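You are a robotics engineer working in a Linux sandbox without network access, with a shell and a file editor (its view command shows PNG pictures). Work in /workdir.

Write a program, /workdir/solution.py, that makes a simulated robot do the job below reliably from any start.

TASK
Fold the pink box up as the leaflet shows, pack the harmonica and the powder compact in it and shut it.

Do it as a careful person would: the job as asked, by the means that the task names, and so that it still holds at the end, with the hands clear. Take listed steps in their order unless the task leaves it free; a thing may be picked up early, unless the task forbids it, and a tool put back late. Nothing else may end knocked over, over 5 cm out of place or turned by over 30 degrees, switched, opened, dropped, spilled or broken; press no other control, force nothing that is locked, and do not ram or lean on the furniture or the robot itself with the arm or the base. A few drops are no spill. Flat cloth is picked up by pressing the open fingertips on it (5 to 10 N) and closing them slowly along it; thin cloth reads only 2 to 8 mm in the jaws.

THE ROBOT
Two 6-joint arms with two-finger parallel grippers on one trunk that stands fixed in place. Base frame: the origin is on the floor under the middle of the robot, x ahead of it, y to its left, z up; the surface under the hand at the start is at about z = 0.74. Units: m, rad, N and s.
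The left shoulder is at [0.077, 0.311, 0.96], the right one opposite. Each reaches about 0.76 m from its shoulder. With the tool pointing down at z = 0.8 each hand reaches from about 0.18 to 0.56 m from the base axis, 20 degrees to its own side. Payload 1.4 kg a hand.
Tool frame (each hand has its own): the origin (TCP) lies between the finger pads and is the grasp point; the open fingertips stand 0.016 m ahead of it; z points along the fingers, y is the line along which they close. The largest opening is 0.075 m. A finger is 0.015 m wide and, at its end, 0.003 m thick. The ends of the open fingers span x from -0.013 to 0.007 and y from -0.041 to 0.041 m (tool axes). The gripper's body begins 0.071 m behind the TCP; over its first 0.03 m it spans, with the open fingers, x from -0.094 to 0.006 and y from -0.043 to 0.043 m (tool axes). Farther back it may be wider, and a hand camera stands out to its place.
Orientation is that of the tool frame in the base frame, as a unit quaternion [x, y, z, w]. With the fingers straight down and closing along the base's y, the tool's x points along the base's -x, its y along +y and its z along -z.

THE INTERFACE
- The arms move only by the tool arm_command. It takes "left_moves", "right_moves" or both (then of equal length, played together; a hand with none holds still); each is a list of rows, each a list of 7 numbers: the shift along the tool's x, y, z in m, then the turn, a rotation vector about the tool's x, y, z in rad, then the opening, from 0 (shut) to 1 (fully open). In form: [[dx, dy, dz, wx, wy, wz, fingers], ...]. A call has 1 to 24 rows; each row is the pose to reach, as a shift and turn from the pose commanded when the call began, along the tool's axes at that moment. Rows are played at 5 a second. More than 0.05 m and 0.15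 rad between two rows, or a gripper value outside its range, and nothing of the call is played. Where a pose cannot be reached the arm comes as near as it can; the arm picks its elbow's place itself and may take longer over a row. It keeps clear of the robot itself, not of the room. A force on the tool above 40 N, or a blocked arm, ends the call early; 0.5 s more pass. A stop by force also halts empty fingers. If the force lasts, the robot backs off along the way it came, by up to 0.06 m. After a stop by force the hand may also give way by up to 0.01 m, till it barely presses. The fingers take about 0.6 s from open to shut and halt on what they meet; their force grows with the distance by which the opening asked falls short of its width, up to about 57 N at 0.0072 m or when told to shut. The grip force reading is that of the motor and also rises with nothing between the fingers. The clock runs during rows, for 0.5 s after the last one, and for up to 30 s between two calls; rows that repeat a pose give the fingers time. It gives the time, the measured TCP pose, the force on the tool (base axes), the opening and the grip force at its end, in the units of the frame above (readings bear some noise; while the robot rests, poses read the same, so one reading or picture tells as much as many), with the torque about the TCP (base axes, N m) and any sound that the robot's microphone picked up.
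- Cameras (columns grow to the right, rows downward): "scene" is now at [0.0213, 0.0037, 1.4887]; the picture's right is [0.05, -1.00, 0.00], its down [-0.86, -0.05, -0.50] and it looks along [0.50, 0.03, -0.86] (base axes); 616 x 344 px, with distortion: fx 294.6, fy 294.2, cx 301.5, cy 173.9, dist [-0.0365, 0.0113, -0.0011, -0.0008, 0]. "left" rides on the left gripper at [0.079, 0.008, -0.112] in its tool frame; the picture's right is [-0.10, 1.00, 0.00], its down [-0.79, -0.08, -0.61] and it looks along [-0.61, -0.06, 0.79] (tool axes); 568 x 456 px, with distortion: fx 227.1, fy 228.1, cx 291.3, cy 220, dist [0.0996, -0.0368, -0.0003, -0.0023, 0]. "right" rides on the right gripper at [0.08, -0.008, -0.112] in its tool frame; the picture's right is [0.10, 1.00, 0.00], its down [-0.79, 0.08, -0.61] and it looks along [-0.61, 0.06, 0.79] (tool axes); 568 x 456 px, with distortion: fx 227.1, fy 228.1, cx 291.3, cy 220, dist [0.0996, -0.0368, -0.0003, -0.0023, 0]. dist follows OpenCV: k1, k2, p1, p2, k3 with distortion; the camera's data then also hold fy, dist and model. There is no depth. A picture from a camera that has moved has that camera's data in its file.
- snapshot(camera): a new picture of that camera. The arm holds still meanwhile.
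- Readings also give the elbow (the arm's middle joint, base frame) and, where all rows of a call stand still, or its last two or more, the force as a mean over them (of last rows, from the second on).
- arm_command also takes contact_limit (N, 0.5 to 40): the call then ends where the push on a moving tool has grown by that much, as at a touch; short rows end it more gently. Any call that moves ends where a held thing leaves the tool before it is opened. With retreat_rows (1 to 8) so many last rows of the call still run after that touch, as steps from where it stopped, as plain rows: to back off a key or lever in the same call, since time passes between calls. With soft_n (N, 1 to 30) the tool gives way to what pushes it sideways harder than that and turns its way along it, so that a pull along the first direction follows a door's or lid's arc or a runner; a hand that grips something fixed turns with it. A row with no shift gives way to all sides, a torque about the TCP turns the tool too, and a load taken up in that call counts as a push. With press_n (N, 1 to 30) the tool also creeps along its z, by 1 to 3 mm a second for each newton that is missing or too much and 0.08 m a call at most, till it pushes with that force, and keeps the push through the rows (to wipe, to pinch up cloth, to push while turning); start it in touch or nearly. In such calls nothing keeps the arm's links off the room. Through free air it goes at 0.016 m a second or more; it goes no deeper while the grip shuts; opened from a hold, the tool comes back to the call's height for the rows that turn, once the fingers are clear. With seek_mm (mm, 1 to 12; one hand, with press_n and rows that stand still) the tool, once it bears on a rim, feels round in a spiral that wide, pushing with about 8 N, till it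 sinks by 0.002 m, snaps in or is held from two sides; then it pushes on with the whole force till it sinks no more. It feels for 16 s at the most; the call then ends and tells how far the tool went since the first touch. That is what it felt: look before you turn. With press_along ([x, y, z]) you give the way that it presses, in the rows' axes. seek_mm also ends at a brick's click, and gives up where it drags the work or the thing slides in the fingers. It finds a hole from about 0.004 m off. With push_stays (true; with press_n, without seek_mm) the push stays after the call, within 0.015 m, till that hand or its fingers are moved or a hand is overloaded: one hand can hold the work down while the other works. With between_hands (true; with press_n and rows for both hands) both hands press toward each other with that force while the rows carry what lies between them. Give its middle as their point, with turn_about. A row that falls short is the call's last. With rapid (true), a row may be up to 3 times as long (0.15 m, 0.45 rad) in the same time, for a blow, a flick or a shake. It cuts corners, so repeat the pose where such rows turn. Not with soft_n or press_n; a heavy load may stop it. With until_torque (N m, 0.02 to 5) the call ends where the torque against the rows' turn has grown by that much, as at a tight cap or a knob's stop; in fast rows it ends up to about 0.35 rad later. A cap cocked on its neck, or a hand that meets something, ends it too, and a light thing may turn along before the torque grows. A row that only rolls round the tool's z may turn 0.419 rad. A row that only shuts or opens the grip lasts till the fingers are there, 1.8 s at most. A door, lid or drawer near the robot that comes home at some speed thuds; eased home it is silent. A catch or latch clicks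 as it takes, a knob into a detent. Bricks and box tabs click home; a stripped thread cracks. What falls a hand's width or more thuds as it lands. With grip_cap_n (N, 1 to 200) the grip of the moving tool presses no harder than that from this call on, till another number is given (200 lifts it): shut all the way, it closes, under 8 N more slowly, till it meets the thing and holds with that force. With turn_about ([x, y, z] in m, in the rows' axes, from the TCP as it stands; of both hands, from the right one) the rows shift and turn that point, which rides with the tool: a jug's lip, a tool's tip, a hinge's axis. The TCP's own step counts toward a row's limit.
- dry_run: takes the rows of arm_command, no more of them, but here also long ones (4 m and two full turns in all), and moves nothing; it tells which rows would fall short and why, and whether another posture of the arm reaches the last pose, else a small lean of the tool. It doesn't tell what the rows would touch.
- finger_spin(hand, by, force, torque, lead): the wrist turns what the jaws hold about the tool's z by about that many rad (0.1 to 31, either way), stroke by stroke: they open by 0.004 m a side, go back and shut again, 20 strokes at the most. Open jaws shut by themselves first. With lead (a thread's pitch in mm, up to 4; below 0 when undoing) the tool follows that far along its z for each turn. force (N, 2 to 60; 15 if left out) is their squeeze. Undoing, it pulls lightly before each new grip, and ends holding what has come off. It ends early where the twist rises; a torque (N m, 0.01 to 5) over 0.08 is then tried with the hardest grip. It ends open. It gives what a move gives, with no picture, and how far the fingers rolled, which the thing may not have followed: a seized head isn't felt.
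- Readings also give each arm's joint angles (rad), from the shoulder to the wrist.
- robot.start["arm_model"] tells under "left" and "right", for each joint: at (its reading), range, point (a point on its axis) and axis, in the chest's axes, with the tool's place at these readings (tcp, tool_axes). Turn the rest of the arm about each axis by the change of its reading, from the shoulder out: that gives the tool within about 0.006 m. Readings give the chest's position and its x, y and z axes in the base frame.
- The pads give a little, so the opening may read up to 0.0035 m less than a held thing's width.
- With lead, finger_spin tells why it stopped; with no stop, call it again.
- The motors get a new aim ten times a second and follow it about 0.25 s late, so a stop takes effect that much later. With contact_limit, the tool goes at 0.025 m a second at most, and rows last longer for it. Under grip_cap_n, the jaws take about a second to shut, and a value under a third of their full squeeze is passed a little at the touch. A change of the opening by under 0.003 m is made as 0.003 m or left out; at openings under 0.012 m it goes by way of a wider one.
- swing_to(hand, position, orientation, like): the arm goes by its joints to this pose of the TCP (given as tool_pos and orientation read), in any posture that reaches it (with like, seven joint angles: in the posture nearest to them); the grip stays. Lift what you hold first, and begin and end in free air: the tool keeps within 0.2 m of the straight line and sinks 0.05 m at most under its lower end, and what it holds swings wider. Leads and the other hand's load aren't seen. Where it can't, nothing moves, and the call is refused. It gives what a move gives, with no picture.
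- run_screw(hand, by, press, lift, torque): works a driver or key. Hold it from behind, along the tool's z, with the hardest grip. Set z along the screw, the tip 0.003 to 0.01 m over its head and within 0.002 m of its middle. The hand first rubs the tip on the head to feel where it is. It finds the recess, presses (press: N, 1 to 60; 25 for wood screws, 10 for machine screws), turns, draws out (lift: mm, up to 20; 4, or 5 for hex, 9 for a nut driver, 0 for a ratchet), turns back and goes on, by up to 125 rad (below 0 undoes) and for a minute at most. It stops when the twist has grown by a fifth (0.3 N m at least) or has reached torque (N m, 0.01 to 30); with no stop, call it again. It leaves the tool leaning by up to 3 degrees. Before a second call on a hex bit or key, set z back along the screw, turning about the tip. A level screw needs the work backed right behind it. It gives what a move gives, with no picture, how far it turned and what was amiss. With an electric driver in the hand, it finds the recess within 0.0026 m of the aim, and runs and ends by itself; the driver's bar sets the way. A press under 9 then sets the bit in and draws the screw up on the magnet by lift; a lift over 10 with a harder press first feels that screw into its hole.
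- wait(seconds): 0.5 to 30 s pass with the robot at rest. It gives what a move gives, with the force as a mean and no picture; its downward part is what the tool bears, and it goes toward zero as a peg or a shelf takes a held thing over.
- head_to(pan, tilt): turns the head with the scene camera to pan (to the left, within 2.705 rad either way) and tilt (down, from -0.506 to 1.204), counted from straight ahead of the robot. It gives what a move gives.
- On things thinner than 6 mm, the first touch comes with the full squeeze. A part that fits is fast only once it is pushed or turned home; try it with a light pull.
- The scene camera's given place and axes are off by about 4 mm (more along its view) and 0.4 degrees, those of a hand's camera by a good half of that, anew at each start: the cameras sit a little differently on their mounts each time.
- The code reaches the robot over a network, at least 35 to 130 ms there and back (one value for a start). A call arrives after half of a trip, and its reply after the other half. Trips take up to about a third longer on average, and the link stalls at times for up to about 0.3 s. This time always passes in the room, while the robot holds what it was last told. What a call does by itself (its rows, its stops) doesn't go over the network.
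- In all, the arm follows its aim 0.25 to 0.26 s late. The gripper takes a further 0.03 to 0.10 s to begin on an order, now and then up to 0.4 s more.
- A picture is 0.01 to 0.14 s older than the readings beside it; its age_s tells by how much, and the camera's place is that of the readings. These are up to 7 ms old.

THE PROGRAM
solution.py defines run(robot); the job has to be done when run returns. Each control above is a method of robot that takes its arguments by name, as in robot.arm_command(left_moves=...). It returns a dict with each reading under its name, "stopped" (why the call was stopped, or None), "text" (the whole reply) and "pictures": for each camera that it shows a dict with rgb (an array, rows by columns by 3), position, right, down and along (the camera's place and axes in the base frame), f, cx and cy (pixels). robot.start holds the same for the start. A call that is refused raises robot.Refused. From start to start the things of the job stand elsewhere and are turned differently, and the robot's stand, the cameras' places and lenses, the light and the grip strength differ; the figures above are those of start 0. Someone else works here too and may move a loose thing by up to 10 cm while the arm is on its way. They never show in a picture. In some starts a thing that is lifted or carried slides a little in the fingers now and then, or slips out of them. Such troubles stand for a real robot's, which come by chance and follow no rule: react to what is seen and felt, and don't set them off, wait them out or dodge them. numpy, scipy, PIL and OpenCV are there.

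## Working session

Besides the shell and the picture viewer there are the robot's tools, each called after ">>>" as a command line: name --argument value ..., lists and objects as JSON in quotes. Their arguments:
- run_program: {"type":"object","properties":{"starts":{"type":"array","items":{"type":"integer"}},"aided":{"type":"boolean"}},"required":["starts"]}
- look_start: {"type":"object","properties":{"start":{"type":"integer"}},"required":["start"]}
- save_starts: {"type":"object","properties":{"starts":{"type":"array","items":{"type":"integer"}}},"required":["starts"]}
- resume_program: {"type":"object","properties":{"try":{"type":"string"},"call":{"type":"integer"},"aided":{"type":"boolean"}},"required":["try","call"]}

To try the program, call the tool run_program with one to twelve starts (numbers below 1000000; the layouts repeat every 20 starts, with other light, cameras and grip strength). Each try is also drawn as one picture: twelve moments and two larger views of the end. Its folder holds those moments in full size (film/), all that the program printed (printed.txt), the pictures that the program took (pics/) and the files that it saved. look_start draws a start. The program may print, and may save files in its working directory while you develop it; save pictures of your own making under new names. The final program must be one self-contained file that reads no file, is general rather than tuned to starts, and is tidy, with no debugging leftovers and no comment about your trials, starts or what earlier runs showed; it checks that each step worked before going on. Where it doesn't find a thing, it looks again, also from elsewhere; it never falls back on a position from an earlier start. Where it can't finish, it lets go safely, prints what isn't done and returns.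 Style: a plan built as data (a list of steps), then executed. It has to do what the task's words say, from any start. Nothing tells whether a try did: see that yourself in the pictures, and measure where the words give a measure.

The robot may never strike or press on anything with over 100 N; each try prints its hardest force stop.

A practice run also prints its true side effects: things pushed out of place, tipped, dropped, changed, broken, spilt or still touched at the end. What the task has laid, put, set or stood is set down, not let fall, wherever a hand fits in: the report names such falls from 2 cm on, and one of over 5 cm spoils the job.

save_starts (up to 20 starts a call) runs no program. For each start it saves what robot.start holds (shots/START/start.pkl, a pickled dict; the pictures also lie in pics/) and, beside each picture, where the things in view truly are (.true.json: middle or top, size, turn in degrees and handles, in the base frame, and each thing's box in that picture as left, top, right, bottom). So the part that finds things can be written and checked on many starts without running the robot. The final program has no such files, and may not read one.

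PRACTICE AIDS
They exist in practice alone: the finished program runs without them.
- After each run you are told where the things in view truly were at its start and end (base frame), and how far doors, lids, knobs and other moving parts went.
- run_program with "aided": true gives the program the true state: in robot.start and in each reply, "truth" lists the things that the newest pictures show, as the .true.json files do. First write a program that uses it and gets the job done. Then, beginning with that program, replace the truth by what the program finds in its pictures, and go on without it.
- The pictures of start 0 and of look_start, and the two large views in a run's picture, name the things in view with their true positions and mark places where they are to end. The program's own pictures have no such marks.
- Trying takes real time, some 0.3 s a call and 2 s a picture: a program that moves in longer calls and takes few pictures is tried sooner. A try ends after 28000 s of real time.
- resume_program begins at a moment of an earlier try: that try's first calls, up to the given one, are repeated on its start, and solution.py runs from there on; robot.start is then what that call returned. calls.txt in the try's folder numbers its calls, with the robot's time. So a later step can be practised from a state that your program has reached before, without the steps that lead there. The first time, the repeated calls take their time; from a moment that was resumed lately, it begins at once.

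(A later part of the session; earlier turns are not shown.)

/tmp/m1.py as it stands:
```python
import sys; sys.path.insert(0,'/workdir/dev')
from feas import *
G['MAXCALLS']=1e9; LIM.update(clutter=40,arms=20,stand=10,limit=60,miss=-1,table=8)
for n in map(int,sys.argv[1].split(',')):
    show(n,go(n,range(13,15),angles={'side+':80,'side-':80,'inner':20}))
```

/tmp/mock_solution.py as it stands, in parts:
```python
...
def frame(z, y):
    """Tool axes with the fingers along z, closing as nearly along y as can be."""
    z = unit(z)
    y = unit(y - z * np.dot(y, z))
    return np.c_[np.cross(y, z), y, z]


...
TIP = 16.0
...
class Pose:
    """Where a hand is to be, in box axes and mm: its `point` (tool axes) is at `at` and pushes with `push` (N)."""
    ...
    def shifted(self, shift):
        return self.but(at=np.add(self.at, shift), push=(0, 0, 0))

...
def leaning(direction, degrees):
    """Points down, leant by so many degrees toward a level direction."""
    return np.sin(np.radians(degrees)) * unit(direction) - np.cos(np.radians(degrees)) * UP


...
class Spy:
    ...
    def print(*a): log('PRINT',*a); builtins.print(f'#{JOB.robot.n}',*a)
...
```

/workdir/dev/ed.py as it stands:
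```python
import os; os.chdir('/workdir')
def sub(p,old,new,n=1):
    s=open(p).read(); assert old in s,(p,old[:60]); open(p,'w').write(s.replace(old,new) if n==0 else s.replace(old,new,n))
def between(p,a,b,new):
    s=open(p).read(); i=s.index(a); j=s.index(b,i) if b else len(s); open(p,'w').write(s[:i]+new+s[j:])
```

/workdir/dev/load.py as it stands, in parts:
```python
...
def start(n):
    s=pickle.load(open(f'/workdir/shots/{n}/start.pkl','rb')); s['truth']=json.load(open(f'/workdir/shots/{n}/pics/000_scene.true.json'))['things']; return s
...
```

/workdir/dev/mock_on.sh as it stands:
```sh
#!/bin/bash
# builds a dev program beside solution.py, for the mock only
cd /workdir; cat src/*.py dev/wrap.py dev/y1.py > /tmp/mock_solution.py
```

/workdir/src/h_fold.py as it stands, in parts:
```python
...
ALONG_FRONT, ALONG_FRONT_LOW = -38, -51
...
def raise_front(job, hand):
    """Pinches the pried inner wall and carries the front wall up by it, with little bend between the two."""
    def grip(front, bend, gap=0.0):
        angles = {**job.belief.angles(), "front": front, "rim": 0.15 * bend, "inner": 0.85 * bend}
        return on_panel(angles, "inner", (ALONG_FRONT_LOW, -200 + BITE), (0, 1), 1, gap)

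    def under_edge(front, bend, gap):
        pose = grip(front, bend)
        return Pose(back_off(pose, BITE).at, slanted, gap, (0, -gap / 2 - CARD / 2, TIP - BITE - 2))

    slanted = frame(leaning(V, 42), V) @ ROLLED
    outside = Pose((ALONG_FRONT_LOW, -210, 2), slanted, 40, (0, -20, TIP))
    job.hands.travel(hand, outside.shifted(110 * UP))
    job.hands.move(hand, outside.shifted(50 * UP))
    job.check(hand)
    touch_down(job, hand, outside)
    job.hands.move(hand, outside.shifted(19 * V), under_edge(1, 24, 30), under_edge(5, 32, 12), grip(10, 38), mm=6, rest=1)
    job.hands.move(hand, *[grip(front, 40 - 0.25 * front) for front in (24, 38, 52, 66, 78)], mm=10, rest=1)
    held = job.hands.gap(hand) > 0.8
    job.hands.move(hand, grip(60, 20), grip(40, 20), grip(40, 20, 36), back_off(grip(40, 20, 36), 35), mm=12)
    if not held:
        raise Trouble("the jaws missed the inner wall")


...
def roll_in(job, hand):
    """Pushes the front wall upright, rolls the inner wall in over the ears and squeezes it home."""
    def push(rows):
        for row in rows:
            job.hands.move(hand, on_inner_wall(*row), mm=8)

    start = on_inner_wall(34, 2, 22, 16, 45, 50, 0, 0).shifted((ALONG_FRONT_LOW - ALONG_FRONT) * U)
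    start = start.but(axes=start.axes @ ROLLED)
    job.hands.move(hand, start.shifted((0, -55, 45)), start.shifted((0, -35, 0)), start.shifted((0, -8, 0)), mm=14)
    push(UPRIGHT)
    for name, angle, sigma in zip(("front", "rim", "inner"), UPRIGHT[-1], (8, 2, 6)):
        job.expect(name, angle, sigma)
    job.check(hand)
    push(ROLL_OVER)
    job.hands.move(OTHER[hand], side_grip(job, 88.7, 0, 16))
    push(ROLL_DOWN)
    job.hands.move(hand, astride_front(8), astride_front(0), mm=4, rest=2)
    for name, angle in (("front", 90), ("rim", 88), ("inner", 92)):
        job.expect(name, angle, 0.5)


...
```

```bash
cd /workdir/dev; export OMP_NUM_THREADS=1; cp /tmp/h_fold_121.py ../src/h_fold.py; python - <<'E'
from ed import *
p='/workdir/src/h_fold.py'
sub(p,'''    outside = Pose((ALONG_FRONT_LOW, -210, 2), slanted, 40, (0, -20, TIP))
''','''    outside = Pose((ALONG_FRONT_LOW, -210, 2), frame(leaning(V, 28), V), 48, (0, -24, TIP))
    beneath = Pose((ALONG_FRONT_LOW, -191, 2), slanted, 40, (0, -20, TIP))
''')
sub(p,'''outside.shifted(19 * V), under_edge''','''beneath, under_edge''')
sub(p,'''start.shifted((0, -55, 45)), start.shifted((0, -35, 0))''','''start.shifted((0, -57, 52)), start.shifted((0, -35, 12))''')
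E
./mock_on.sh; (timeout 550 python /tmp/m1.py 2,4,7,9 v > /tmp/o1 2>&1 & timeout 550 python /tmp/m1.py 0,3,6,1 > /tmp/o2 2>&1; wait); cat /tmp/o1 /tmp/o2 | grep -v "limit 17\|arms" | cut -c1-200; grep -h -E "raise_front|roll_in:" /workdir/runs/118_start307/log.txt /workdir/runs/118_start303/log.txt | cut -c1-120; grep -h -A2 -E "raise_front:1[0-9]|roll_in:8" /workdir/runs/118_start3*/log.txt | grep -E "^#[0-9]+ r\(" | cut -c1-170
```

```text
     13 clutter 8 r at[ -51. -176.   15.] z[  0.  67. -74.] g40 box1 -19 [ 393. -218.   69.]
     14 clutter 4 r at[ -51. -200.   55.] z[ -0.  71. -71.] g50 box1 -11 [ 433. -214.   57.]
2 13 c8,l17 | 14 c4,a17
     13 clutter 9 r at[ -51. -176.   15.] z[  0.  67. -74.] g40 box1 -21 [ 457. -198.   70.]
     14 clutter 7 r at[ -51. -195.   45.] z[ -0.  71. -71.] g50 box1 -9 [ 475. -211.   59.]
4 13 c9,l17 | 14 c7,a17
     13 clutter 4 r at[ -51. -184.   14.] z[  0.  54. -84.] g45 box1 [-94. -43. -55.] [ 454. -178.   51.]
     14 clutter 6 r at[ -51. -186.   41.] z[ -0.  71. -71.] g50 box1 -9 [ 451. -185.   55.]
7 13 c4,l17 | 14 c6,a12
     13 clutter 15 r at[ -51. -176.   15.] z[  0.  67. -74.] g40 box1 -19 [ 416. -240.   69.]
     14 clutter 8 r at[ -51. -195.   45.] z[ -0.  71. -71.] g50 box1 -13 [ 409. -252.   63.]
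9 13 c15,l17 | 14 c8
0 13 c37,l17 | 14 c38
3 13 l17 | 14 m-4,l17
6 13 c34,l17 | 14 c34
1 13 l17 | 14 c39
#201 raise_front:13 r at [ -51 -208   52] off [0 2 0] o [0 0 0] F [ 0 -1  2] gap 40.0 g0
#205 raise_front:16 r at [ -51 -171   45] off [ 0  0 -2] o [0 0 0] F [ 1  1 -3] gap 2.2 g58
#206 raise_front:17 r at [-51 -92 105] off [ 0 -9 -5] o [-2  1  0] F [-6 -8 -2] gap 2.2 g57
#207 raise_front:19 r at [ -50 -166  113] off [1 1 0] o [0 0 0] F [-1  0 -2] gap 36.2 g0
#208 roll_in:7 r at [ -52 -149   51] off [-1  0  0] o [0 0 0] F [ 3 -1 -2] gap 50.2 g0
#221 roll_in:13 l at [84 31 37] off [ 1  1 -5] o [ 1 -1  0] F [-3  0 15] gap 2.1 g57
#225 roll_in:15 r at [-34 -74  22] off [ 4 -1 11] o [ 0  0 -1] F [3 0 4] gap 8.3 g57
#211 raise_front:13 r at [ -50 -210   53] off [1 0 1] o [0 0 0] F [-1  1  1] gap 40.0 g0
#215 raise_front:16 r at [ -50 -170   43] off [ 1  1 -4] o [1 0 0] F [ 2 -3 -4] gap 2.1 g58
#216 raise_front:17 r at [-51 -88 104] off [ 0 -5 -6] o [-1  0  0] F [-5 -3 -4] gap 2.1 g58
#217 raise_front:19 r at [ -52 -166  112] off [-1  1 -1] o [0 0 0] F [ 4 -1 -2] gap 36.2 g0
#218 roll_in:7 r at [ -52 -150   50] off [-1 -1 -1] o [0 0 0] F [ 5 -3 -2] gap 50.1 g0
#229 roll_in:13 l at [83 35 39] off [ 0  5 -3] o [ 1 -1  0] F [-1 -1 16] gap 1.9 g58
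#233 roll_in:15 r at [-37 -74  17] off [ 1 -1  6] o [0 0 0] F [2 1 4] gap 8.4 g58
#212 r(104, 163) box(362,-31,28) err[-2.6  1.6  0.4] s+=91/88
#202 r(145, 208) box(368,82,8) err[2.  0.3 0.3] s+=90/90 inner=21/25
#200 r(151, 186) box(363,31,19) err[-5.4 -1.1 -0.2] s+=90/89 inner=22/27
#219 r(125, 217) box(372,78,5) err[-7.5  0.   0.4] s+=91/88 inner=20/25
#200 r(135, 215) box(364,4,23) err[ 3.8 -2.1 -0.1] s+=90/89 inner=22/26
#211 r(166, 192) box(370,18,19) err[-7.4  1.1  0.6] s+=90/89 inner=19/25
```

```bash
cd /workdir; cat src/*.py > solution.py; cp solution.py dev/clean_122.py; python -c "import solution; print(len(solution.PLAN))"; diff dev/clean_121.py solution.py
```

```text
24
1174c1174,1175
<     outside = Pose((ALONG_FRONT_LOW, -210, 2), slanted, 40, (0, -20, TIP))
---
>     outside = Pose((ALONG_FRONT_LOW, -210, 2), frame(leaning(V, 28), V), 48, (0, -24, TIP))
>     beneath = Pose((ALONG_FRONT_LOW, -191, 2), slanted, 40, (0, -20, TIP))
1179c1180
<     job.hands.move(hand, outside.shifted(19 * V), under_edge(1, 24, 30), under_edge(5, 32, 12), grip(10, 38), mm=6, rest=1)
---
>     job.hands.move(hand, beneath, under_edge(1, 24, 30), under_edge(5, 32, 12), grip(10, 38), mm=6, rest=1)
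1208c1209
<     job.hands.move(hand, start.shifted((0, -55, 45)), start.shifted((0, -35, 0)), start.shifted((0, -8, 0)), mm=14)
---
>     job.hands.move(hand, start.shifted((0, -57, 52)), start.shifted((0, -35, 12)), start.shifted((0, -8, 0)), mm=14)
```

>>> run_program --starts '[601,602,603,604,605,606,609,610,612,613,615,616]'

```text
start 601: the program ran to its end; ended at 763 s after 439 calls; force stops 0; side effects: none; picture: runs/122_start601/film.png
truly, at the start (base frame, m): pink box middle [0.393, -0.014, 0.741], turned 14.0 degrees; harmonica middle [0.552, 0.121, 0.749], turned 92.0 degrees; pink box inside top [0.393, -0.012, 0.743], turned 14.0 degrees; powder compact middle [0.6, -0.224, 0.748], turned -90.0 degrees; cedar ring middle [0.335, 0.455, 0.79], turned -81.0 degrees; cedar block middle [0.295, -0.485, 0.779], turned -73.0 degrees; brush middle [0.37, -0.485, 0.784], turned -88.0 degrees; folded orange t-shirt middle [0.336, 0.46, 0.771], turned -89.0 degrees; folded grey shorts middle [0.336, -0.482, 0.763], turned -89.0 degrees; folded red t-shirt middle [0.335, 0.452, 0.75], turned -91.0 degrees; folded black shorts middle [0.323, -0.492, 0.747], turned -91.0 degrees; pink box lid flap middle [0.318, 0.281, 0.741], turned to 0.0 degrees (shut 90.0, open 0.0); green t-shirt middle [0.57, -0.451, 0.776], its own corners (two of the hem, then the upper outer ends) [[0.491, -0.455, 0.745], [0.563, -0.447, 0.745], [0.619, -0.549, 0.745], [0.515, -0.374, 0.745]], the middle of its top edge [0.654, -0.474, 0.749], 21% lying open; white tray middle [0.567, -0.46, 0.765], turned -90.0 degrees; pink box lid middle [0.342, 0.187, 0.741], turned to 0.0 degrees (shut 90.0, open 0.0); blue shorts middle [0.571, 0.43, 0.775],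 its own corners (two of the hem, then the upper outer ends) [[0.522, 0.446, 0.745], [0.564, 0.33, 0.745], [0.605, 0.379, 0.745], [0.602, 0.423, 0.745]], the middle of its top edge [0.665, 0.459, 0.749], 26% lying open
truly, at the end (base frame, m): pink box middle [0.371, -0.101, 0.741], turned -3.0 degrees; harmonica middle [0.373, -0.075, 0.752], turned 176.0 degrees; cedar ring middle [0.335, 0.455, 0.79], turned -81.0 degrees; folded orange t-shirt middle [0.336, 0.46, 0.771], turned -89.0 degrees; cedar block middle [0.295, -0.485, 0.779], turned -73.0 degrees; brush middle [0.37, -0.485, 0.784], turned -88.0 degrees; folded grey shorts middle [0.336, -0.482, 0.763], turned -89.0 degrees; folded red t-shirt middle [0.335, 0.452, 0.75], turned -91.0 degrees; folded black shorts middle [0.323, -0.492, 0.747], turned -91.0 degrees; pink box wall top middle [0.367, -0.175, 0.801], turned to 89.6 degrees (shut 90.0, open 0.0); pink box left front ear middle [0.315, -0.172, 0.771], turned to 89.6 degrees (shut 90.0, open 0.0); pink box front wall middle [0.367, -0.178, 0.771], turned to 89.5 degrees (shut 90.0, open 0.0); pink box inner wall middle [0.367, -0.171, 0.771], turned to 89.7 degrees (shut 90.0, open 0.0); pink box lid flap middle [0.368, -0.167, 0.774], turned to 87.3 degrees (shut 90.0, open 0.0); pink box lid middle [0.372, -0.094, 0.8], turned to 92.5 degrees (shut 90.0, open 0.0); pink box left lid wing middle [0.295, -0.093, 0.777], turned to 91.7 degrees (shut 90.0, open 0.0)
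truly, parts that move: pink box lid flap turns from 90 (shut) to 0 (open) degrees: 0 at the start, 0 to 140 on the way, 87.3 at the end; pink box lid turns from 90 (shut) to 0 (open) degrees: 0 at the start, -3.9 to 93.1 on the way, 92.5 at the end; pink box left front ear turns from 90 (shut) to 0 (open) degrees: -0 at the start, -33 to 162.3 on the way, 89.6 at the end; pink box inner wall turns from 90 (shut) to 0 (open) degrees: -0 at the start, -0 to 110.4 on the way, 89.7 at the end; pink box right lid wing turns from 90 (shut) to 0 (open) degrees: 0 at the start, 0 to 172 on the way, 97.6 at the end; pink box left lid wing turns from 90 (shut) to 0 (open) degrees: 0 at the start, 0 to 172 on the way, 91.7 at the end; pink box back wall turns from 90 (shut) to 0 (open) degrees: -0 at the start, -2 to 90.4 on the way, 87.9 at the end; pink box right back ear turns from 90 (shut) to 0 (open) degrees: 0 at the start, -34.3 to 172.1 on the way, 89.7 at the end
The box is folded, packed and shut.

start 602: the program ran to its end; ended at 737 s after 424 calls; force stops 0; side effects: none; picture: runs/122_start602/film.png
truly, at the start (base frame, m): pink box middle [0.351, 0.049, 0.741], turned 17.0 degrees; harmonica middle [0.492, 0.267, 0.749], turned 100.0 degrees; pink box inside top [0.35, 0.051, 0.743], turned 17.0 degrees; powder compact middle [0.555, -0.123, 0.748], turned -64.0 degrees; cedar ring middle [0.285, 0.555, 0.79], turned -81.0 degrees; brush middle [0.32, -0.385, 0.784], turned -88.0 degrees; cedar block middle [0.245, -0.385, 0.779], turned -73.0 degrees; folded orange t-shirt middle [0.286, 0.56, 0.771], turned -89.0 degrees; folded grey shorts middle [0.286, -0.382, 0.763], turned -89.0 degrees; folded red t-shirt middle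 [0.285, 0.552, 0.75], turned -91.0 degrees; folded black shorts middle [0.273, -0.392, 0.747], turned -91.0 degrees; pink box lid flap middle [0.26, 0.339, 0.741], turned to 0.0 degrees (shut 90.0, open 0.0); green t-shirt middle [0.52, -0.351, 0.776], its own corners (two of the hem, then the upper outer ends) [[0.441, -0.355, 0.745], [0.513, -0.347, 0.745], [0.569, -0.449, 0.745], [0.465, -0.274, 0.745]], the middle of its top edge [0.604, -0.374, 0.749], 21% lying open; white tray middle [0.517, -0.36, 0.765], turned -90.0 degrees; pink box lid middle [0.289, 0.247, 0.741], turned to 0.0 degrees (shut 90.0, open 0.0); pink box right lid wing middle [0.382, 0.28, 0.741], turned to 0.0 degrees (shut 90.0, open 0.0)
truly, at the end (base frame, m): pink box middle [0.377, -0.024, 0.741], turned -4.0 degrees; harmonica middle [0.375, 0.003, 0.752], turned 176.0 degrees; powder compact middle [0.377, -0.052, 0.751], turned 3.0 degrees; brush middle [0.32, -0.385, 0.784], turned -88.0 degrees; cedar block middle [0.245, -0.385, 0.779], turned -73.0 degrees; folded grey shorts middle [0.286, -0.382, 0.763], turned -89.0 degrees; folded black shorts middle [0.273, -0.392, 0.747], turned -91.0 degrees; cedar ring middle [0.285, 0.555, 0.79], turned -81.0 degrees; folded orange t-shirt middle [0.286, 0.56, 0.771], turned -89.0 degrees; green t-shirt middle [0.52, -0.351, 0.776], its own corners (two of the hem, then the upper outer ends) [[0.441, -0.356, 0.745], [0.513, -0.347, 0.745], [0.569, -0.449, 0.745], [0.465, -0.274, 0.745]], the middle of its top edge [0.604, -0.374, 0.749], 21% lying open; folded red t-shirt middle [0.285, 0.552, 0.75], turned -91.0 degrees; white tray middle [0.517, -0.36, 0.765], turned -90.0 degrees; pink box wall top middle [0.372, -0.098, 0.8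], turned to 90.7 degrees (shut 90.0, open 0.0); pink box left front ear middle [0.32, -0.094, 0.771], turned to 89.6 degrees (shut 90.0, open 0.0); pink box front wall middle [0.372, -0.101, 0.771], turned to 89.5 degrees (shut 90.0, open 0.0); pink box inner wall middle [0.372, -0.094, 0.771], turned to 88.7 degrees (shut 90.0, open 0.0)
truly, parts that move: pink box lid flap turns from 90 (shut) to 0 (open) degrees: 0 at the start, 0 to 138.5 on the way, 87.9 at the end; pink box lid turns from 90 (shut) to 0 (open) degrees: 0 at the start, -6.3 to 94.1 on the way, 91.9 at the end; pink box right lid wing turns from 90 (shut) to 0 (open) degrees: 0 at the start, 0 to 172 on the way, 97.2 at the end; pink box left lid wing turns from 90 (shut) to 0 (open) degrees: 0 at the start, 0 to 172 on the way, 91.1 at the end; pink box back wall turns from 90 (shut) to 0 (open) degrees: -0 at the start, -2.6 to 90.5 on the way, 87.9 at the end; pink box right back ear turns from 90 (shut) to 0 (open) degrees: 0 at the start, -30.1 to 172 on the way, 89.7 at the end; pink box right side turns from 90 (shut) to 0 (open) degrees: -0 at the start, -0 to 149.9 on the way, 89.7 at the end; pink box left back ear turns from 90 (shut) to 0 (open) degrees: 0 at the start, -36.2 to 172.1 on the way, 90.4 at the end
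The box is folded, packed and shut.

start 603: the program ran to its end; ended at 822 s after 476 calls; force stops 0; side effects: none; picture: runs/122_start603/film.png
truly, at the start (base frame, m): pink box middle [0.347, -0.032, 0.741], turned -8.0 degrees; harmonica middle [0.588, 0.159, 0.749], turned -125.0 degrees; pink box inside top [0.347, -0.031, 0.743], turned -8.0 degrees; powder compact middle [0.582, -0.267, 0.748], turned -119.0 degrees; cedar block middle [0.295, -0.535, 0.779], turned -73.0 degrees; brush middle [0.37, -0.535, 0.784], turned -88.0 degrees; folded grey shorts middle [0.336, -0.532, 0.763], turned -89.0 degrees; folded black shorts middle [0.323, -0.542, 0.747], turned -91.0 degrees; cedar ring middle [0.335, 0.405, 0.79], turned -81.0 degrees; folded orange t-shirt middle [0.336, 0.41, 0.771], turned -89.0 degrees; folded red t-shirt middle [0.335, 0.402, 0.75], turned -91.0 degrees; green t-shirt middle [0.57, -0.501, 0.776], its own corners (two of the hem, then the upper outer ends) [[0.491, -0.505, 0.745], [0.563, -0.497, 0.745], [0.619, -0.599, 0.745], [0.515, -0.424, 0.745]], the middle of its top edge [0.654, -0.524, 0.749], 21% lying open; pink box lid flap middle [0.389, 0.268, 0.741], turned to 0.0 degrees (shut 90.0, open 0.0); white tray middle [0.567, -0.51, 0.765], turned -90.0 degrees; pink box left lid wing middle [0.278, 0.19, 0.741], turned to 0.0 degrees (shut 90.0, open 0.0); blue shorts middle [0.571, 0.38, 0.775], its own corners (two of the hem, then the upper outer ends) [[0.522, 0.396, 0.745], [0.564, 0.28, 0.745], [0.605, 0.329, 0.745], [0.602, 0.373, 0.745]], the middle of its top edge [0.665, 0.409, 0.749], 26% lying open
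truly, at the end (base frame, m): pink box middle [0.373, -0.136, 0.741], turned -3.0 degrees; harmonica middle [0.376, -0.11, 0.752], turned 176.0 degrees; powder compact middle [0.37, -0.163, 0.751], turned -11.0 degrees; cedar ring middle [0.335, 0.405, 0.79], turned -81.0 degrees; folded orange t-shirt middle [0.336, 0.41, 0.771], turned -89.0 degrees; folded red t-shirt middle [0.335, 0.402, 0.75], turned -91.0 degrees; pink box wall top middle [0.369, -0.21, 0.801], turned to 90.3 degrees (shut 90.0, open 0.0); pink box left front ear middle [0.317, -0.207, 0.771], turned to 89.6 degrees (shut 90.0, open 0.0); pink box front wall middle [0.369, -0.213, 0.771], turned to 89.5 degrees (shut 90.0, open 0.0); cedar block middle [0.295, -0.535, 0.779], turned -73.0 degrees; pink box lid flap middle [0.37, -0.201, 0.775], turned to 87.5 degrees (shut 90.0, open 0.0); pink box inner wall middle [0.369, -0.206, 0.771], turned to 89.0 degrees (shut 90.0, open 0.0); brush middle [0.37, -0.535, 0.784], turned -88.0 degrees; folded grey shorts middle [0.336, -0.532, 0.763], turned -89.0 degrees; folded black shorts middle [0.323, -0.542, 0.747], turned -91.0 degrees; pink box lid middle [0.374, -0.129, 0.8], turned to 92.3 degrees (shut 90.0, open 0.0)
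truly, parts that move: pink box lid flap turns from 90 (shut) to 0 (open) degrees: 0 at the start, 0 to 141.7 on the way, 87.5 at the end; pink box left lid wing turns from 90 (shut) to 0 (open) degrees: 0 at the start, 0 to 172 on the way, 91.4 at the end; pink box inner wall turns from 90 (shut) to 0 (open) degrees: -0 at the start, -0 to 107.3 on the way, 89 at the end; pink box wall top turns from 90 (shut) to 0 (open) degrees: -0 at the start, -0.4 to 98 on the way, 90.3 at the end; pink box front wall turns from 90 (shut) to 0 (open) degrees: -0 at the start, -0.7 to 90.5 on the way, 89.5 at the end; pink box left front ear turns from 90 (shut) to 0 (open) degrees: -0 at the start, -37.2 to 162.2 on the way, 89.6 at the end; pink box lid turns from 90 (shut) to 0 (open) degrees: 0 at the start, -4.2 to 92.6 on the way, 92.3 at the end; pink box back wall turns from 90 (shut) to 0 (open) degrees: -0 at the start, -1.3 to 90.5 on the way, 87.9 at the end
Trouble while trying to fold the far wing: the left arm's move ended early: stopped in row 7 (left hand): the arm was blocked; the commanded pose is now the measured one
The box is folded, packed and shut.

start 604: the program ran to its end; ended at 733 s after 410 calls; force stops 0; side effects: none; picture: runs/122_start604/film.png
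truly, at the start (base frame, m): pink box middle [0.399, 0.114, 0.741], turned 19.0 degrees; harmonica middle [0.577, 0.249, 0.749], turned 132.0 degrees; pink box inside top [0.398, 0.116, 0.743], turned 19.0 degrees; powder compact middle [0.606, -0.133, 0.748], turned -73.0 degrees; brush middle [0.37, -0.385, 0.784], turned -88.0 degrees; cedar block middle [0.295, -0.385, 0.779], turned -73.0 degrees; folded grey shorts middle [0.336, -0.382, 0.763], turned -89.0 degrees; folded black shorts middle [0.323, -0.392, 0.747], turned -91.0 degrees; cedar ring middle [0.335, 0.555, 0.79], turned -81.0 degrees; folded orange t-shirt middle [0.336, 0.56, 0.771], turned -89.0 degrees; folded red t-shirt middle [0.335, 0.552, 0.75], turned -91.0 degrees; green t-shirt middle [0.57, -0.351, 0.776], its own corners (two of the hem, then the upper outer ends) [[0.491, -0.355, 0.745], [0.563, -0.347, 0.745], [0.619, -0.449, 0.745], [0.515, -0.274, 0.745]], the middle of its top edge [0.654, -0.374, 0.749], 21% lying open; pink box lid flap middle [0.299, 0.401, 0.741], turned to 0.0 degrees (shut 90.0, open 0.0); white tray middle [0.567, -0.36, 0.765], turned -90.0 degrees; pink box lid middle [0.331, 0.31, 0.741], turned to 0.0 degrees (shut 90.0, open 0.0); pink box left lid wing middle [0.236, 0.28, 0.741], turned to 0.0 degrees (shut 90.0, open 0.0)
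truly, at the end (base frame, m): pink box middle [0.373, -0.027, 0.741], turned -4.0 degrees; harmonica middle [0.367, 0.0, 0.752], turned 178.0 degrees; pink box inside top [0.374, -0.025, 0.743], turned -4.0 degrees; powder compact middle [0.372, -0.054, 0.751], turned -6.0 degrees; cedar block middle [0.295, -0.385, 0.779], turned -73.0 degrees; brush middle [0.37, -0.385, 0.784], turned -88.0 degrees; folded grey shorts middle [0.336, -0.382, 0.763], turned -89.0 degrees; folded black shorts middle [0.323, -0.392, 0.747], turned -91.0 degrees; cedar ring middle [0.335, 0.555, 0.79], turned -81.0 degrees; folded orange t-shirt middle [0.336, 0.56, 0.771], turned -89.0 degrees; folded red t-shirt middle [0.335, 0.552, 0.75], turned -91.0 degrees; pink box wall top middle [0.369, -0.101, 0.8], turned to 91.5 degrees (shut 90.0, open 0.0); pink box left front ear middle [0.316, -0.097, 0.771], turned to 89.6 degrees (shut 90.0, open 0.0); green t-shirt middle [0.57, -0.351, 0.776], its own corners (two of the hem, then the upper outer ends) [[0.491, -0.355, 0.745], [0.563, -0.347, 0.745], [0.619, -0.449, 0.745], [0.515, -0.274, 0.745]], the middle of its top edge [0.654, -0.374, 0.749], 21% lying open; pink box front wall middle [0.368, -0.104, 0.771], turned to 89.5 degrees (shut 90.0, open 0.0); pink box inner wall middle [0.369, -0.097, 0.771], turned to 87.8 degrees (shut 90.0, open 0.0)
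truly, parts that move: pink box lid flap turns from 90 (shut) to 0 (open) degrees: 0 at the start, 0 to 138.9 on the way, 87.4 at the end; pink box lid turns from 90 (shut) to 0 (open) degrees: 0 at the start, -6.7 to 94 on the way, 92.5 at the end; pink box left lid wing turns from 90 (shut) to 0 (open) degrees: 0 at the start, 0 to 172 on the way, 91.6 at the end; pink box right lid wing turns from 90 (shut) to 0 (open) degrees: 0 at the start, 0 to 172 on the way, 98.2 at the end; pink box back wall turns from 90 (shut) to 0 (open) degrees: -0 at the start, -1.3 to 90.4 on the way, 87.9 at the end; pink box left side turns from 90 (shut) to 0 (open) degrees: -0 at the start, -0 to 151.1 on the way, 89.7 at the end; pink box left back ear turns from 90 (shut) to 0 (open) degrees: 0 at the start, -35 to 172.1 on the way, 90.5 at the end; pink box front wall turns from 90 (shut) to 0 (open) degrees: -0 at the start, -0.3 to 90.6 on the way, 89.5 at the end
The box is folded, packed and shut.

start 605: the program ran to its end; ended at 751 s after 439 calls; force stops 0; side effects: none; picture: runs/122_start605/film.png
truly, at the start (base frame, m): pink box middle [0.324, -0.017, 0.741], turned 27.0 degrees; harmonica middle [0.487, 0.274, 0.749], turned -79.0 degrees; pink box inside top [0.323, -0.015, 0.743], turned 27.0 degrees; powder compact middle [0.518, -0.156, 0.748], turned -71.0 degrees; brush middle [0.32, -0.385, 0.784], turned -88.0 degrees; pink box right back ear middle [0.376, 0.125, 0.741], turned to 0.0 degrees (shut 90.0, open 0.0); pink box right lid wing middle [0.317, 0.216, 0.741], turned to 0.0 degrees (shut 90.0, open 0.0); cedar block middle [0.245, -0.385, 0.779], turned -73.0 degrees; folded grey shorts middle [0.286, -0.382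, 0.763], turned -89.0 degrees; pink box back wall middle [0.276, 0.078, 0.741], turned to -0.0 degrees (shut 90.0, open 0.0); pink box lid middle [0.23, 0.168, 0.741], turned to -0.0 degrees (shut 90.0, open 0.0); folded black shorts middle [0.273, -0.392, 0.747], turned -91.0 degrees; pink box right side middle [0.423, 0.034, 0.741], turned to -0.0 degrees (shut 90.0, open 0.0); pink box lid flap middle [0.186, 0.254, 0.741], turned to 0.0 degrees (shut 90.0, open 0.0); green t-shirt middle [0.52, -0.351, 0.776], its own corners (two of the hem, then the upper outer ends) [[0.441, -0.355, 0.745], [0.513, -0.347, 0.745], [0.569, -0.449, 0.745], [0.465, -0.274, 0.745]], the middle of its top edge [0.604, -0.374, 0.749], 21% lying open; pink box left back ear middle [0.178, 0.024, 0.741], turned to 0.0 degrees (shut 90.0, open 0.0)
truly, at the end (base frame, m): pink box middle [0.369, -0.016, 0.741], turned -5.0 degrees; harmonica middle [0.365, 0.016, 0.752], turned -5.0 degrees; powder compact middle [0.367, -0.043, 0.751], turned -84.0 degrees; brush middle [0.32, -0.385, 0.784], turned -88.0 degrees; cedar block middle [0.245, -0.385, 0.779], turned -73.0 degrees; folded grey shorts middle [0.286, -0.382, 0.763], turned -89.0 degrees; folded black shorts middle [0.273, -0.392, 0.747], turned -91.0 degrees; cedar ring middle [0.285, 0.555, 0.79], turned -81.0 degrees; folded orange t-shirt middle [0.286, 0.56, 0.771], turned -89.0 degrees; folded red t-shirt middle [0.285, 0.552, 0.75], turned -91.0 degrees; green t-shirt middle [0.52, -0.351, 0.776], its own corners (two of the hem, then the upper outer ends) [[0.441, -0.355, 0.745], [0.513, -0.347, 0.745], [0.569, -0.449, 0.745], [0.465, -0.274, 0.745]], the middle of its top edge [0.604, -0.374, 0.749], 21% lying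 open; white tray middle [0.517, -0.36, 0.765], turned -90.0 degrees; pink box wall top middle [0.363, -0.09, 0.801], turned to 89.4 degrees (shut 90.0, open 0.0); pink box front wall middle [0.363, -0.093, 0.771], turned to 89.5 degrees (shut 90.0, open 0.0); pink box left front ear middle [0.311, -0.085, 0.771], turned to 89.6 degrees (shut 90.0, open 0.0); blue shorts middle [0.521, 0.53, 0.775], its own corners (two of the hem, then the upper outer ends) [[0.472, 0.546, 0.745], [0.514, 0.43, 0.745], [0.555, 0.478, 0.745], [0.552, 0.523, 0.745]], the middle of its top edge [0.615, 0.559, 0.749], 26% lying open
truly, parts that move: pink box right back ear turns from 90 (shut) to 0 (open) degrees: 0 at the start, -31.9 to 172.1 on the way, 89.6 at the end; pink box right lid wing turns from 90 (shut) to 0 (open) degrees: 0 at the start, 0 to 172 on the way, 97.7 at the end; pink box back wall turns from 90 (shut) to 0 (open) degrees: -0 at the start, -2.2 to 90.4 on the way, 87.9 at the end; pink box lid turns from 90 (shut) to 0 (open) degrees: -0 at the start, -5.6 to 93 on the way, 92.4 at the end; pink box right side turns from 90 (shut) to 0 (open) degrees: -0 at the start, -0 to 150.1 on the way, 89.7 at the end; pink box lid flap turns from 90 (shut) to 0 (open) degrees: 0 at the start, 0 to 138.1 on the way, 87.4 at the end; pink box left back ear turns from 90 (shut) to 0 (open) degrees: 0 at the start, -34.4 to 172.1 on the way, 90.1 at the end; pink box left front ear turns from 90 (shut) to 0 (open) degrees: -0 at the start, -34.1 to 162.3 on the way, 89.6 at the end
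The box is folded, packed and shut.

start 606: the program ran to its end; ended at 826 s after 469 calls; force stops 0; side effects: none; picture: runs/122_start606/film.png
truly, at the start (base frame, m): pink box middle [0.325, -0.097, 0.741], turned 26.0 degrees; harmonica middle [0.525, 0.135, 0.749], turned 163.0 degrees; pink box inside top [0.324, -0.096, 0.743], turned 26.0 degrees; powder compact middle [0.547, -0.206, 0.748], turned -85.0 degrees; cedar ring middle [0.285, 0.455, 0.79], turned -81.0 degrees; folded orange t-shirt middle [0.286, 0.46, 0.771], turned -89.0 degrees; folded red t-shirt middle [0.285, 0.452, 0.75], turned -91.0 degrees; pink box front wall middle [0.372, -0.192, 0.741], turned to -0.0 degrees (shut 90.0, open 0.0); pink box wall top middle [0.387, -0.222, 0.741], turned to -0.0 degrees (shut 90.0, open 0.0); pink box left front ear middle [0.271, -0.239, 0.741], turned to -0.0 degrees (shut 90.0, open 0.0); pink box inner wall middle [0.402, -0.251, 0.741], turned to -0.0 degrees (shut 90.0, open 0.0); pink box left side middle [0.226, -0.147, 0.741], turned to -0.0 degrees (shut 90.0, open 0.0); pink box right front ear middle [0.47, -0.14, 0.741], turned to -0.0 degrees (shut 90.0, open 0.0); blue shorts middle [0.521, 0.43, 0.775], its own corners (two of the hem, then the upper outer ends) [[0.472, 0.446, 0.745], [0.514, 0.33, 0.745], [0.555, 0.378, 0.745], [0.552, 0.423, 0.745]], the middle of its top edge [0.615, 0.459, 0.749], 26% lying open; tub middle [0.517, 0.43, 0.777], turned -90.0 degrees; pink box right side middle [0.425, -0.048, 0.741], turned to -0.0 degrees (shut 90.0, open 0.0)
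truly, at the end (base frame, m): pink box middle [0.374, -0.101, 0.741], turned -4.0 degrees; harmonica middle [0.372, -0.072, 0.752], turned 176.0 degrees; powder compact middle [0.369, -0.13, 0.751], turned 102.0 degrees; cedar ring middle [0.285, 0.455, 0.79], turned -81.0 degrees; folded orange t-shirt middle [0.286, 0.46, 0.771], turned -89.0 degrees; brush middle [0.32, -0.485, 0.784], turned -88.0 degrees; cedar block middle [0.245, -0.485, 0.779], turned -73.0 degrees; folded grey shorts middle [0.286, -0.482, 0.763], turned -89.0 degrees; folded red t-shirt middle [0.285, 0.452, 0.75], turned -91.0 degrees; pink box wall top middle [0.369, -0.174, 0.8], turned to 91.0 degrees (shut 90.0, open 0.0); folded black shorts middle [0.273, -0.492, 0.747], turned -91.0 degrees; pink box left front ear middle [0.317, -0.171, 0.771], turned to 89.6 degrees (shut 90.0, open 0.0); pink box front wall middle [0.369, -0.178, 0.771], turned to 89.5 degrees (shut 90.0, open 0.0); pink box inner wall middle [0.37, -0.17, 0.771], turned to 88.3 degrees (shut 90.0, open 0.0); pink box lid flap middle [0.37, -0.166, 0.775], turned to 87.4 degrees (shut 90.0, open 0.0); blue shorts middle [0.521, 0.43, 0.775], its own corners (two of the hem, then the upper outer ends) [[0.472, 0.446, 0.745], [0.514, 0.33, 0.745], [0.555, 0.378, 0.745], [0.552, 0.423, 0.745]], the middle of its top edge [0.615, 0.459, 0.749], 26% lying open
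truly, parts that move: pink box front wall turns from 90 (shut) to 0 (open) degrees: -0 at the start, -1.1 to 90.5 on the way, 89.5 at the end; pink box wall top turns from 90 (shut) to 0 (open) degrees: -0 at the start, -0.4 to 97.2 on the way, 91 at the end; pink box left front ear turns from 90 (shut) to 0 (open) degrees: -0 at the start, -36.9 to 162.5 on the way, 89.6 at the end; pink box inner wall turns from 90 (shut) to 0 (open) degrees: -0 at the start, -0 to 106.7 on the way, 88.3 at the end; pink box left side turns from 90 (shut) to 0 (open) degrees: -0 at the start, -0 to 151.7 on the way, 89.6 at the end; pink box right front ear turns from 90 (shut) to 0 (open) degrees: -0 at the start, -32.5 to 157.3 on the way, 89.9 at the end; pink box right side turns from 90 (shut) to 0 (open) degrees: -0 at the start, -0 to 150.5 on the way, 89.8 at the end; pink box right back ear turns from 90 (shut) to 0 (open) degrees: 0 at the start, -32.8 to 172.1 on the way, 89.5 at the end
The box is folded, packed and shut.

start 609: the program ran to its end; ended at 763 s after 449 calls; force stops 0; side effects: none; picture: runs/122_start609/film.png
truly, at the start (base frame, m): pink box middle [0.331, -0.015, 0.741], turned 0.0 degrees; harmonica middle [0.513, 0.227, 0.749], turned 18.0 degrees; pink box inside top [0.331, -0.013, 0.743], turned 0.0 degrees; powder compact middle [0.532, -0.206, 0.748], turned -120.0 degrees; cedar ring middle [0.285, 0.505, 0.79], turned -81.0 degrees; cedar block middle [0.245, -0.435, 0.779], turned -73.0 degrees; brush middle [0.32, -0.435, 0.784], turned -88.0 degrees; folded orange t-shirt middle [0.286, 0.51, 0.771], turned -89.0 degrees; folded grey shorts middle [0.286, -0.432, 0.763], turned -89.0 degrees;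 folded black shorts middle [0.273, -0.442, 0.747], turned -91.0 degrees; folded red t-shirt middle [0.285, 0.502, 0.75], turned -91.0 degrees; pink box lid flap middle [0.333, 0.289, 0.741], turned to 0.0 degrees (shut 90.0, open 0.0); green t-shirt middle [0.52, -0.401, 0.776], its own corners (two of the hem, then the upper outer ends) [[0.441, -0.405, 0.745], [0.513, -0.397, 0.745], [0.569, -0.499, 0.745], [0.465, -0.324, 0.745]], the middle of its top edge [0.604, -0.424, 0.749], 21% lying open; blue shorts middle [0.521, 0.48, 0.775], its own corners (two of the hem, then the upper outer ends) [[0.472, 0.496, 0.745], [0.514, 0.38, 0.745], [0.555, 0.429, 0.745], [0.552, 0.473, 0.745]], the middle of its top edge [0.615, 0.509, 0.749], 26% lying open; tub middle [0.517, 0.48, 0.777], turned -90.0 degrees; white tray middle [0.517, -0.41, 0.765], turned -90.0 degrees
truly, at the end (base frame, m): pink box middle [0.365, -0.061, 0.741], turned -5.0 degrees; harmonica middle [0.364, -0.03, 0.752], turned -4.0 degrees; powder compact middle [0.362, -0.088, 0.751], turned -74.0 degrees; brush middle [0.32, -0.435, 0.784], turned -88.0 degrees; cedar block middle [0.245, -0.435, 0.779], turned -73.0 degrees; folded grey shorts middle [0.286, -0.432, 0.763], turned -89.0 degrees; cedar ring middle [0.285, 0.505, 0.79], turned -81.0 degrees; folded black shorts middle [0.273, -0.442, 0.747], turned -91.0 degrees; folded orange t-shirt middle [0.286, 0.51, 0.771], turned -89.0 degrees; folded red t-shirt middle [0.285, 0.502, 0.75], turned -91.0 degrees; pink box wall top middle [0.359, -0.134, 0.801], turned to 89.2 degrees (shut 90.0, open 0.0); green t-shirt middle [0.52, -0.401, 0.776], its own corners (two of the hem, then the upper outer ends) [[0.441, -0.405, 0.745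], [0.513, -0.397, 0.745], [0.569, -0.499, 0.745], [0.465, -0.324, 0.745]], the middle of its top edge [0.604, -0.424, 0.749], 21% lying open; pink box left front ear middle [0.307, -0.13, 0.771], turned to 89.6 degrees (shut 90.0, open 0.0); pink box front wall middle [0.359, -0.138, 0.771], turned to 89.5 degrees (shut 90.0, open 0.0); pink box inner wall middle [0.359, -0.13, 0.771], turned to 90.1 degrees (shut 90.0, open 0.0); pink box lid flap middle [0.36, -0.126, 0.776], turned to 87.7 degrees (shut 90.0, open 0.0)
truly, parts that move: pink box lid flap turns from 90 (shut) to 0 (open) degrees: 0 at the start, 0 to 140.7 on the way, 87.7 at the end; pink box inner wall turns from 90 (shut) to 0 (open) degrees: -0 at the start, -0 to 106.1 on the way, 90.1 at the end; pink box wall top turns from 90 (shut) to 0 (open) degrees: -0 at the start, -0.5 to 96.6 on the way, 89.2 at the end; pink box lid turns from 90 (shut) to 0 (open) degrees: 0 at the start, -7.5 to 93.6 on the way, 92.1 at the end; pink box left lid wing turns from 90 (shut) to 0 (open) degrees: 0 at the start, 0 to 172 on the way, 91.5 at the end; pink box back wall turns from 90 (shut) to 0 (open) degrees: -0 at the start, -1 to 90.5 on the way, 87.9 at the end; pink box left back ear turns from 90 (shut) to 0 (open) degrees: 0 at the start, -33.9 to 172.1 on the way, 90.1 at the end; pink box right back ear turns from 90 (shut) to 0 (open) degrees: 0 at the start, -32.8 to 172 on the way, 89.5 at the end
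The box is folded, packed and shut.

start 610: the program ran to its end; ended at 806 s after 476 calls; force stops 2, the hardest at 40 N; side effects: none; picture: runs/122_start610/film.png
truly, at the start (base frame, m): pink box middle [0.351, 0.054, 0.741], turned 23.0 degrees; harmonica middle [0.589, 0.187, 0.749], turned -7.0 degrees; pink box inside top [0.35, 0.056, 0.743], turned 23.0 degrees; powder compact middle [0.608, -0.156, 0.748], turned -63.0 degrees; pink box right back ear middle [0.413, 0.192, 0.741], turned to 0.0 degrees (shut 90.0, open 0.0); pink box left front ear middle [0.29, -0.084, 0.741], turned to -0.0 degrees (shut 90.0, open 0.0); pink box back wall middle [0.309, 0.152, 0.741], turned to -0.0 degrees (shut 90.0, open 0.0); pink box right lid wing middle [0.359, 0.287, 0.741], turned to 0.0 degrees (shut 90.0, open 0.0); pink box wall top middle [0.406, -0.074, 0.741], turned to -0.0 degrees (shut 90.0, open 0.0); pink box inner wall middle [0.419, -0.104, 0.741], turned to -0.0 degrees (shut 90.0, open 0.0); pink box front wall middle [0.393, -0.044, 0.741], turned to -0.0 degrees (shut 90.0, open 0.0); pink box lid middle [0.269, 0.245, 0.741], turned to -0.0 degrees (shut 90.0, open 0.0); pink box right side middle [0.453, 0.098, 0.741], turned to -0.0 degrees (shut 90.0, open 0.0); pink box left side middle [0.249, 0.01, 0.741], turned to -0.0 degrees (shut 90.0, open 0.0); pink box left back ear middle [0.209, 0.105, 0.741], turned to 0.0 degrees (shut 90.0, open 0.0); pink box lid flap middle [0.232, 0.333, 0.741], turned to 0.0 degrees (shut 90.0, open 0.0)
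truly, at the end (base frame, m): pink box middle [0.378, -0.061, 0.741], turned -6.0 degrees; harmonica middle [0.377, -0.034, 0.752], turned -6.0 degrees; cedar block middle [0.295, -0.435, 0.779], turned -73.0 degrees; brush middle [0.37, -0.435, 0.784], turned -88.0 degrees; folded grey shorts middle [0.336, -0.432, 0.763], turned -89.0 degrees; cedar ring middle [0.335, 0.505, 0.79], turned -81.0 degrees; folded black shorts middle [0.323, -0.442, 0.747], turned -91.0 degrees; folded orange t-shirt middle [0.336, 0.51, 0.771], turned -89.0 degrees; folded red t-shirt middle [0.335, 0.502, 0.75], turned -91.0 degrees; pink box wall top middle [0.37, -0.134, 0.801], turned to 88.2 degrees (shut 90.0, open 0.0); pink box left front ear middle [0.318, -0.128, 0.771], turned to 89.6 degrees (shut 90.0, open 0.0); pink box front wall middle [0.37, -0.138, 0.771], turned to 89.5 degrees (shut 90.0, open 0.0); pink box inner wall middle [0.371, -0.131, 0.772], turned to 91.1 degrees (shut 90.0, open 0.0); pink box lid flap middle [0.371, -0.126, 0.776], turned to 87.7 degrees (shut 90.0, open 0.0); green t-shirt middle [0.57, -0.401, 0.776], its own corners (two of the hem, then the upper outer ends) [[0.491, -0.405, 0.745], [0.563, -0.397, 0.745], [0.619, -0.499, 0.745], [0.515, -0.324, 0.745]], the middle of its top edge [0.654, -0.424, 0.749], 21% lying open; white tray middle [0.567, -0.41, 0.765], turned -90.0 degrees
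truly, parts that move: pink box right back ear turns from 90 (shut) to 0 (open) degrees: 0 at the start, -34.3 to 172 on the way, 89.5 at the end; pink box left front ear turns from 90 (shut) to 0 (open) degrees: -0 at the start, -34.8 to 162.2 on the way, 89.6 at the end; pink box back wall turns from 90 (shut) to 0 (open) degrees: -0 at the start, -1.9 to 90.5 on the way, 87.9 at the end; pink box right lid wing turns from 90 (shut) to 0 (open) degrees: 0 at the start, 0 to 172 on the way, 98.3 at the end; pink box wall top turns from 90 (shut) to 0 (open) degrees: -0 at the start, -0.9 to 94.6 on the way, 88.2 at the end; pink box inner wall turns from 90 (shut) to 0 (open) degrees: -0 at the start, -0 to 110.3 on the way, 91.1 at the end; pink box front wall turns from 90 (shut) to 0 (open) degrees: -0 at the start, -0.3 to 90.6 on the way, 89.5 at the end; pink box lid turns from 90 (shut) to 0 (open) degrees: -0 at the start, -8 to 92.8 on the way, 92.1 at the end
Trouble while trying to lift the inner wall's edge: the right arm's move ended early: stopped in row 8 (right hand): the force on the tool passed its limit at 40 N (the readings are from after the stop); the commanded pose is now the measured one
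Trouble while trying to fold the near wing: the left arm's move ended early: stopped in row 3 (left hand): the force on the tool passed its limit at 40 N (the readings are from after the stop); the commanded pose is now the measured one
The box is folded, packed and shut.

start 612: the program ran to its end; ended at 747 s after 431 calls; force stops 0; side effects: none; picture: runs/122_start612/film.png
truly, at the start (base frame, m): pink box middle [0.345, -0.061, 0.741], turned 7.0 degrees; harmonica middle [0.579, 0.163, 0.749], turned -152.0 degrees; pink box inside top [0.345, -0.059, 0.743], turned 7.0 degrees; powder compact middle [0.607, -0.176, 0.748], turned -69.0 degrees; pink box wall top middle [0.363, -0.199, 0.741], turned to -0.0 degrees (shut 90.0, open 0.0); pink box inner wall middle [0.367, -0.231, 0.741], turned to -0.0 degrees (shut 90.0, open 0.0); pink box front wall middle [0.359, -0.166, 0.741], turned to -0.0 degrees (shut 90.0, open 0.0); pink box left front ear middle [0.248, -0.177, 0.741], turned to -0.0 degrees (shut 90.0, open 0.0); cedar ring middle [0.335, 0.455, 0.79], turned -81.0 degrees; folded orange t-shirt middle [0.336, 0.46, 0.771], turned -89.0 degrees; pink box right front ear middle [0.468, -0.148, 0.741], turned to -0.0 degrees (shut 90.0, open 0.0); folded red t-shirt middle [0.335, 0.452, 0.75], turned -91.0 degrees; pink box left side middle [0.235, -0.075, 0.741], turned to -0.0 degrees (shut 90.0, open 0.0); pink box right side middle [0.455, -0.046, 0.741], turned to -0.0 degrees (shut 90.0, open 0.0); brush middle [0.37, -0.485, 0.784], turned -88.0 degrees; folded grey shorts middle [0.336, -0.482, 0.763], turned -89.0 degrees
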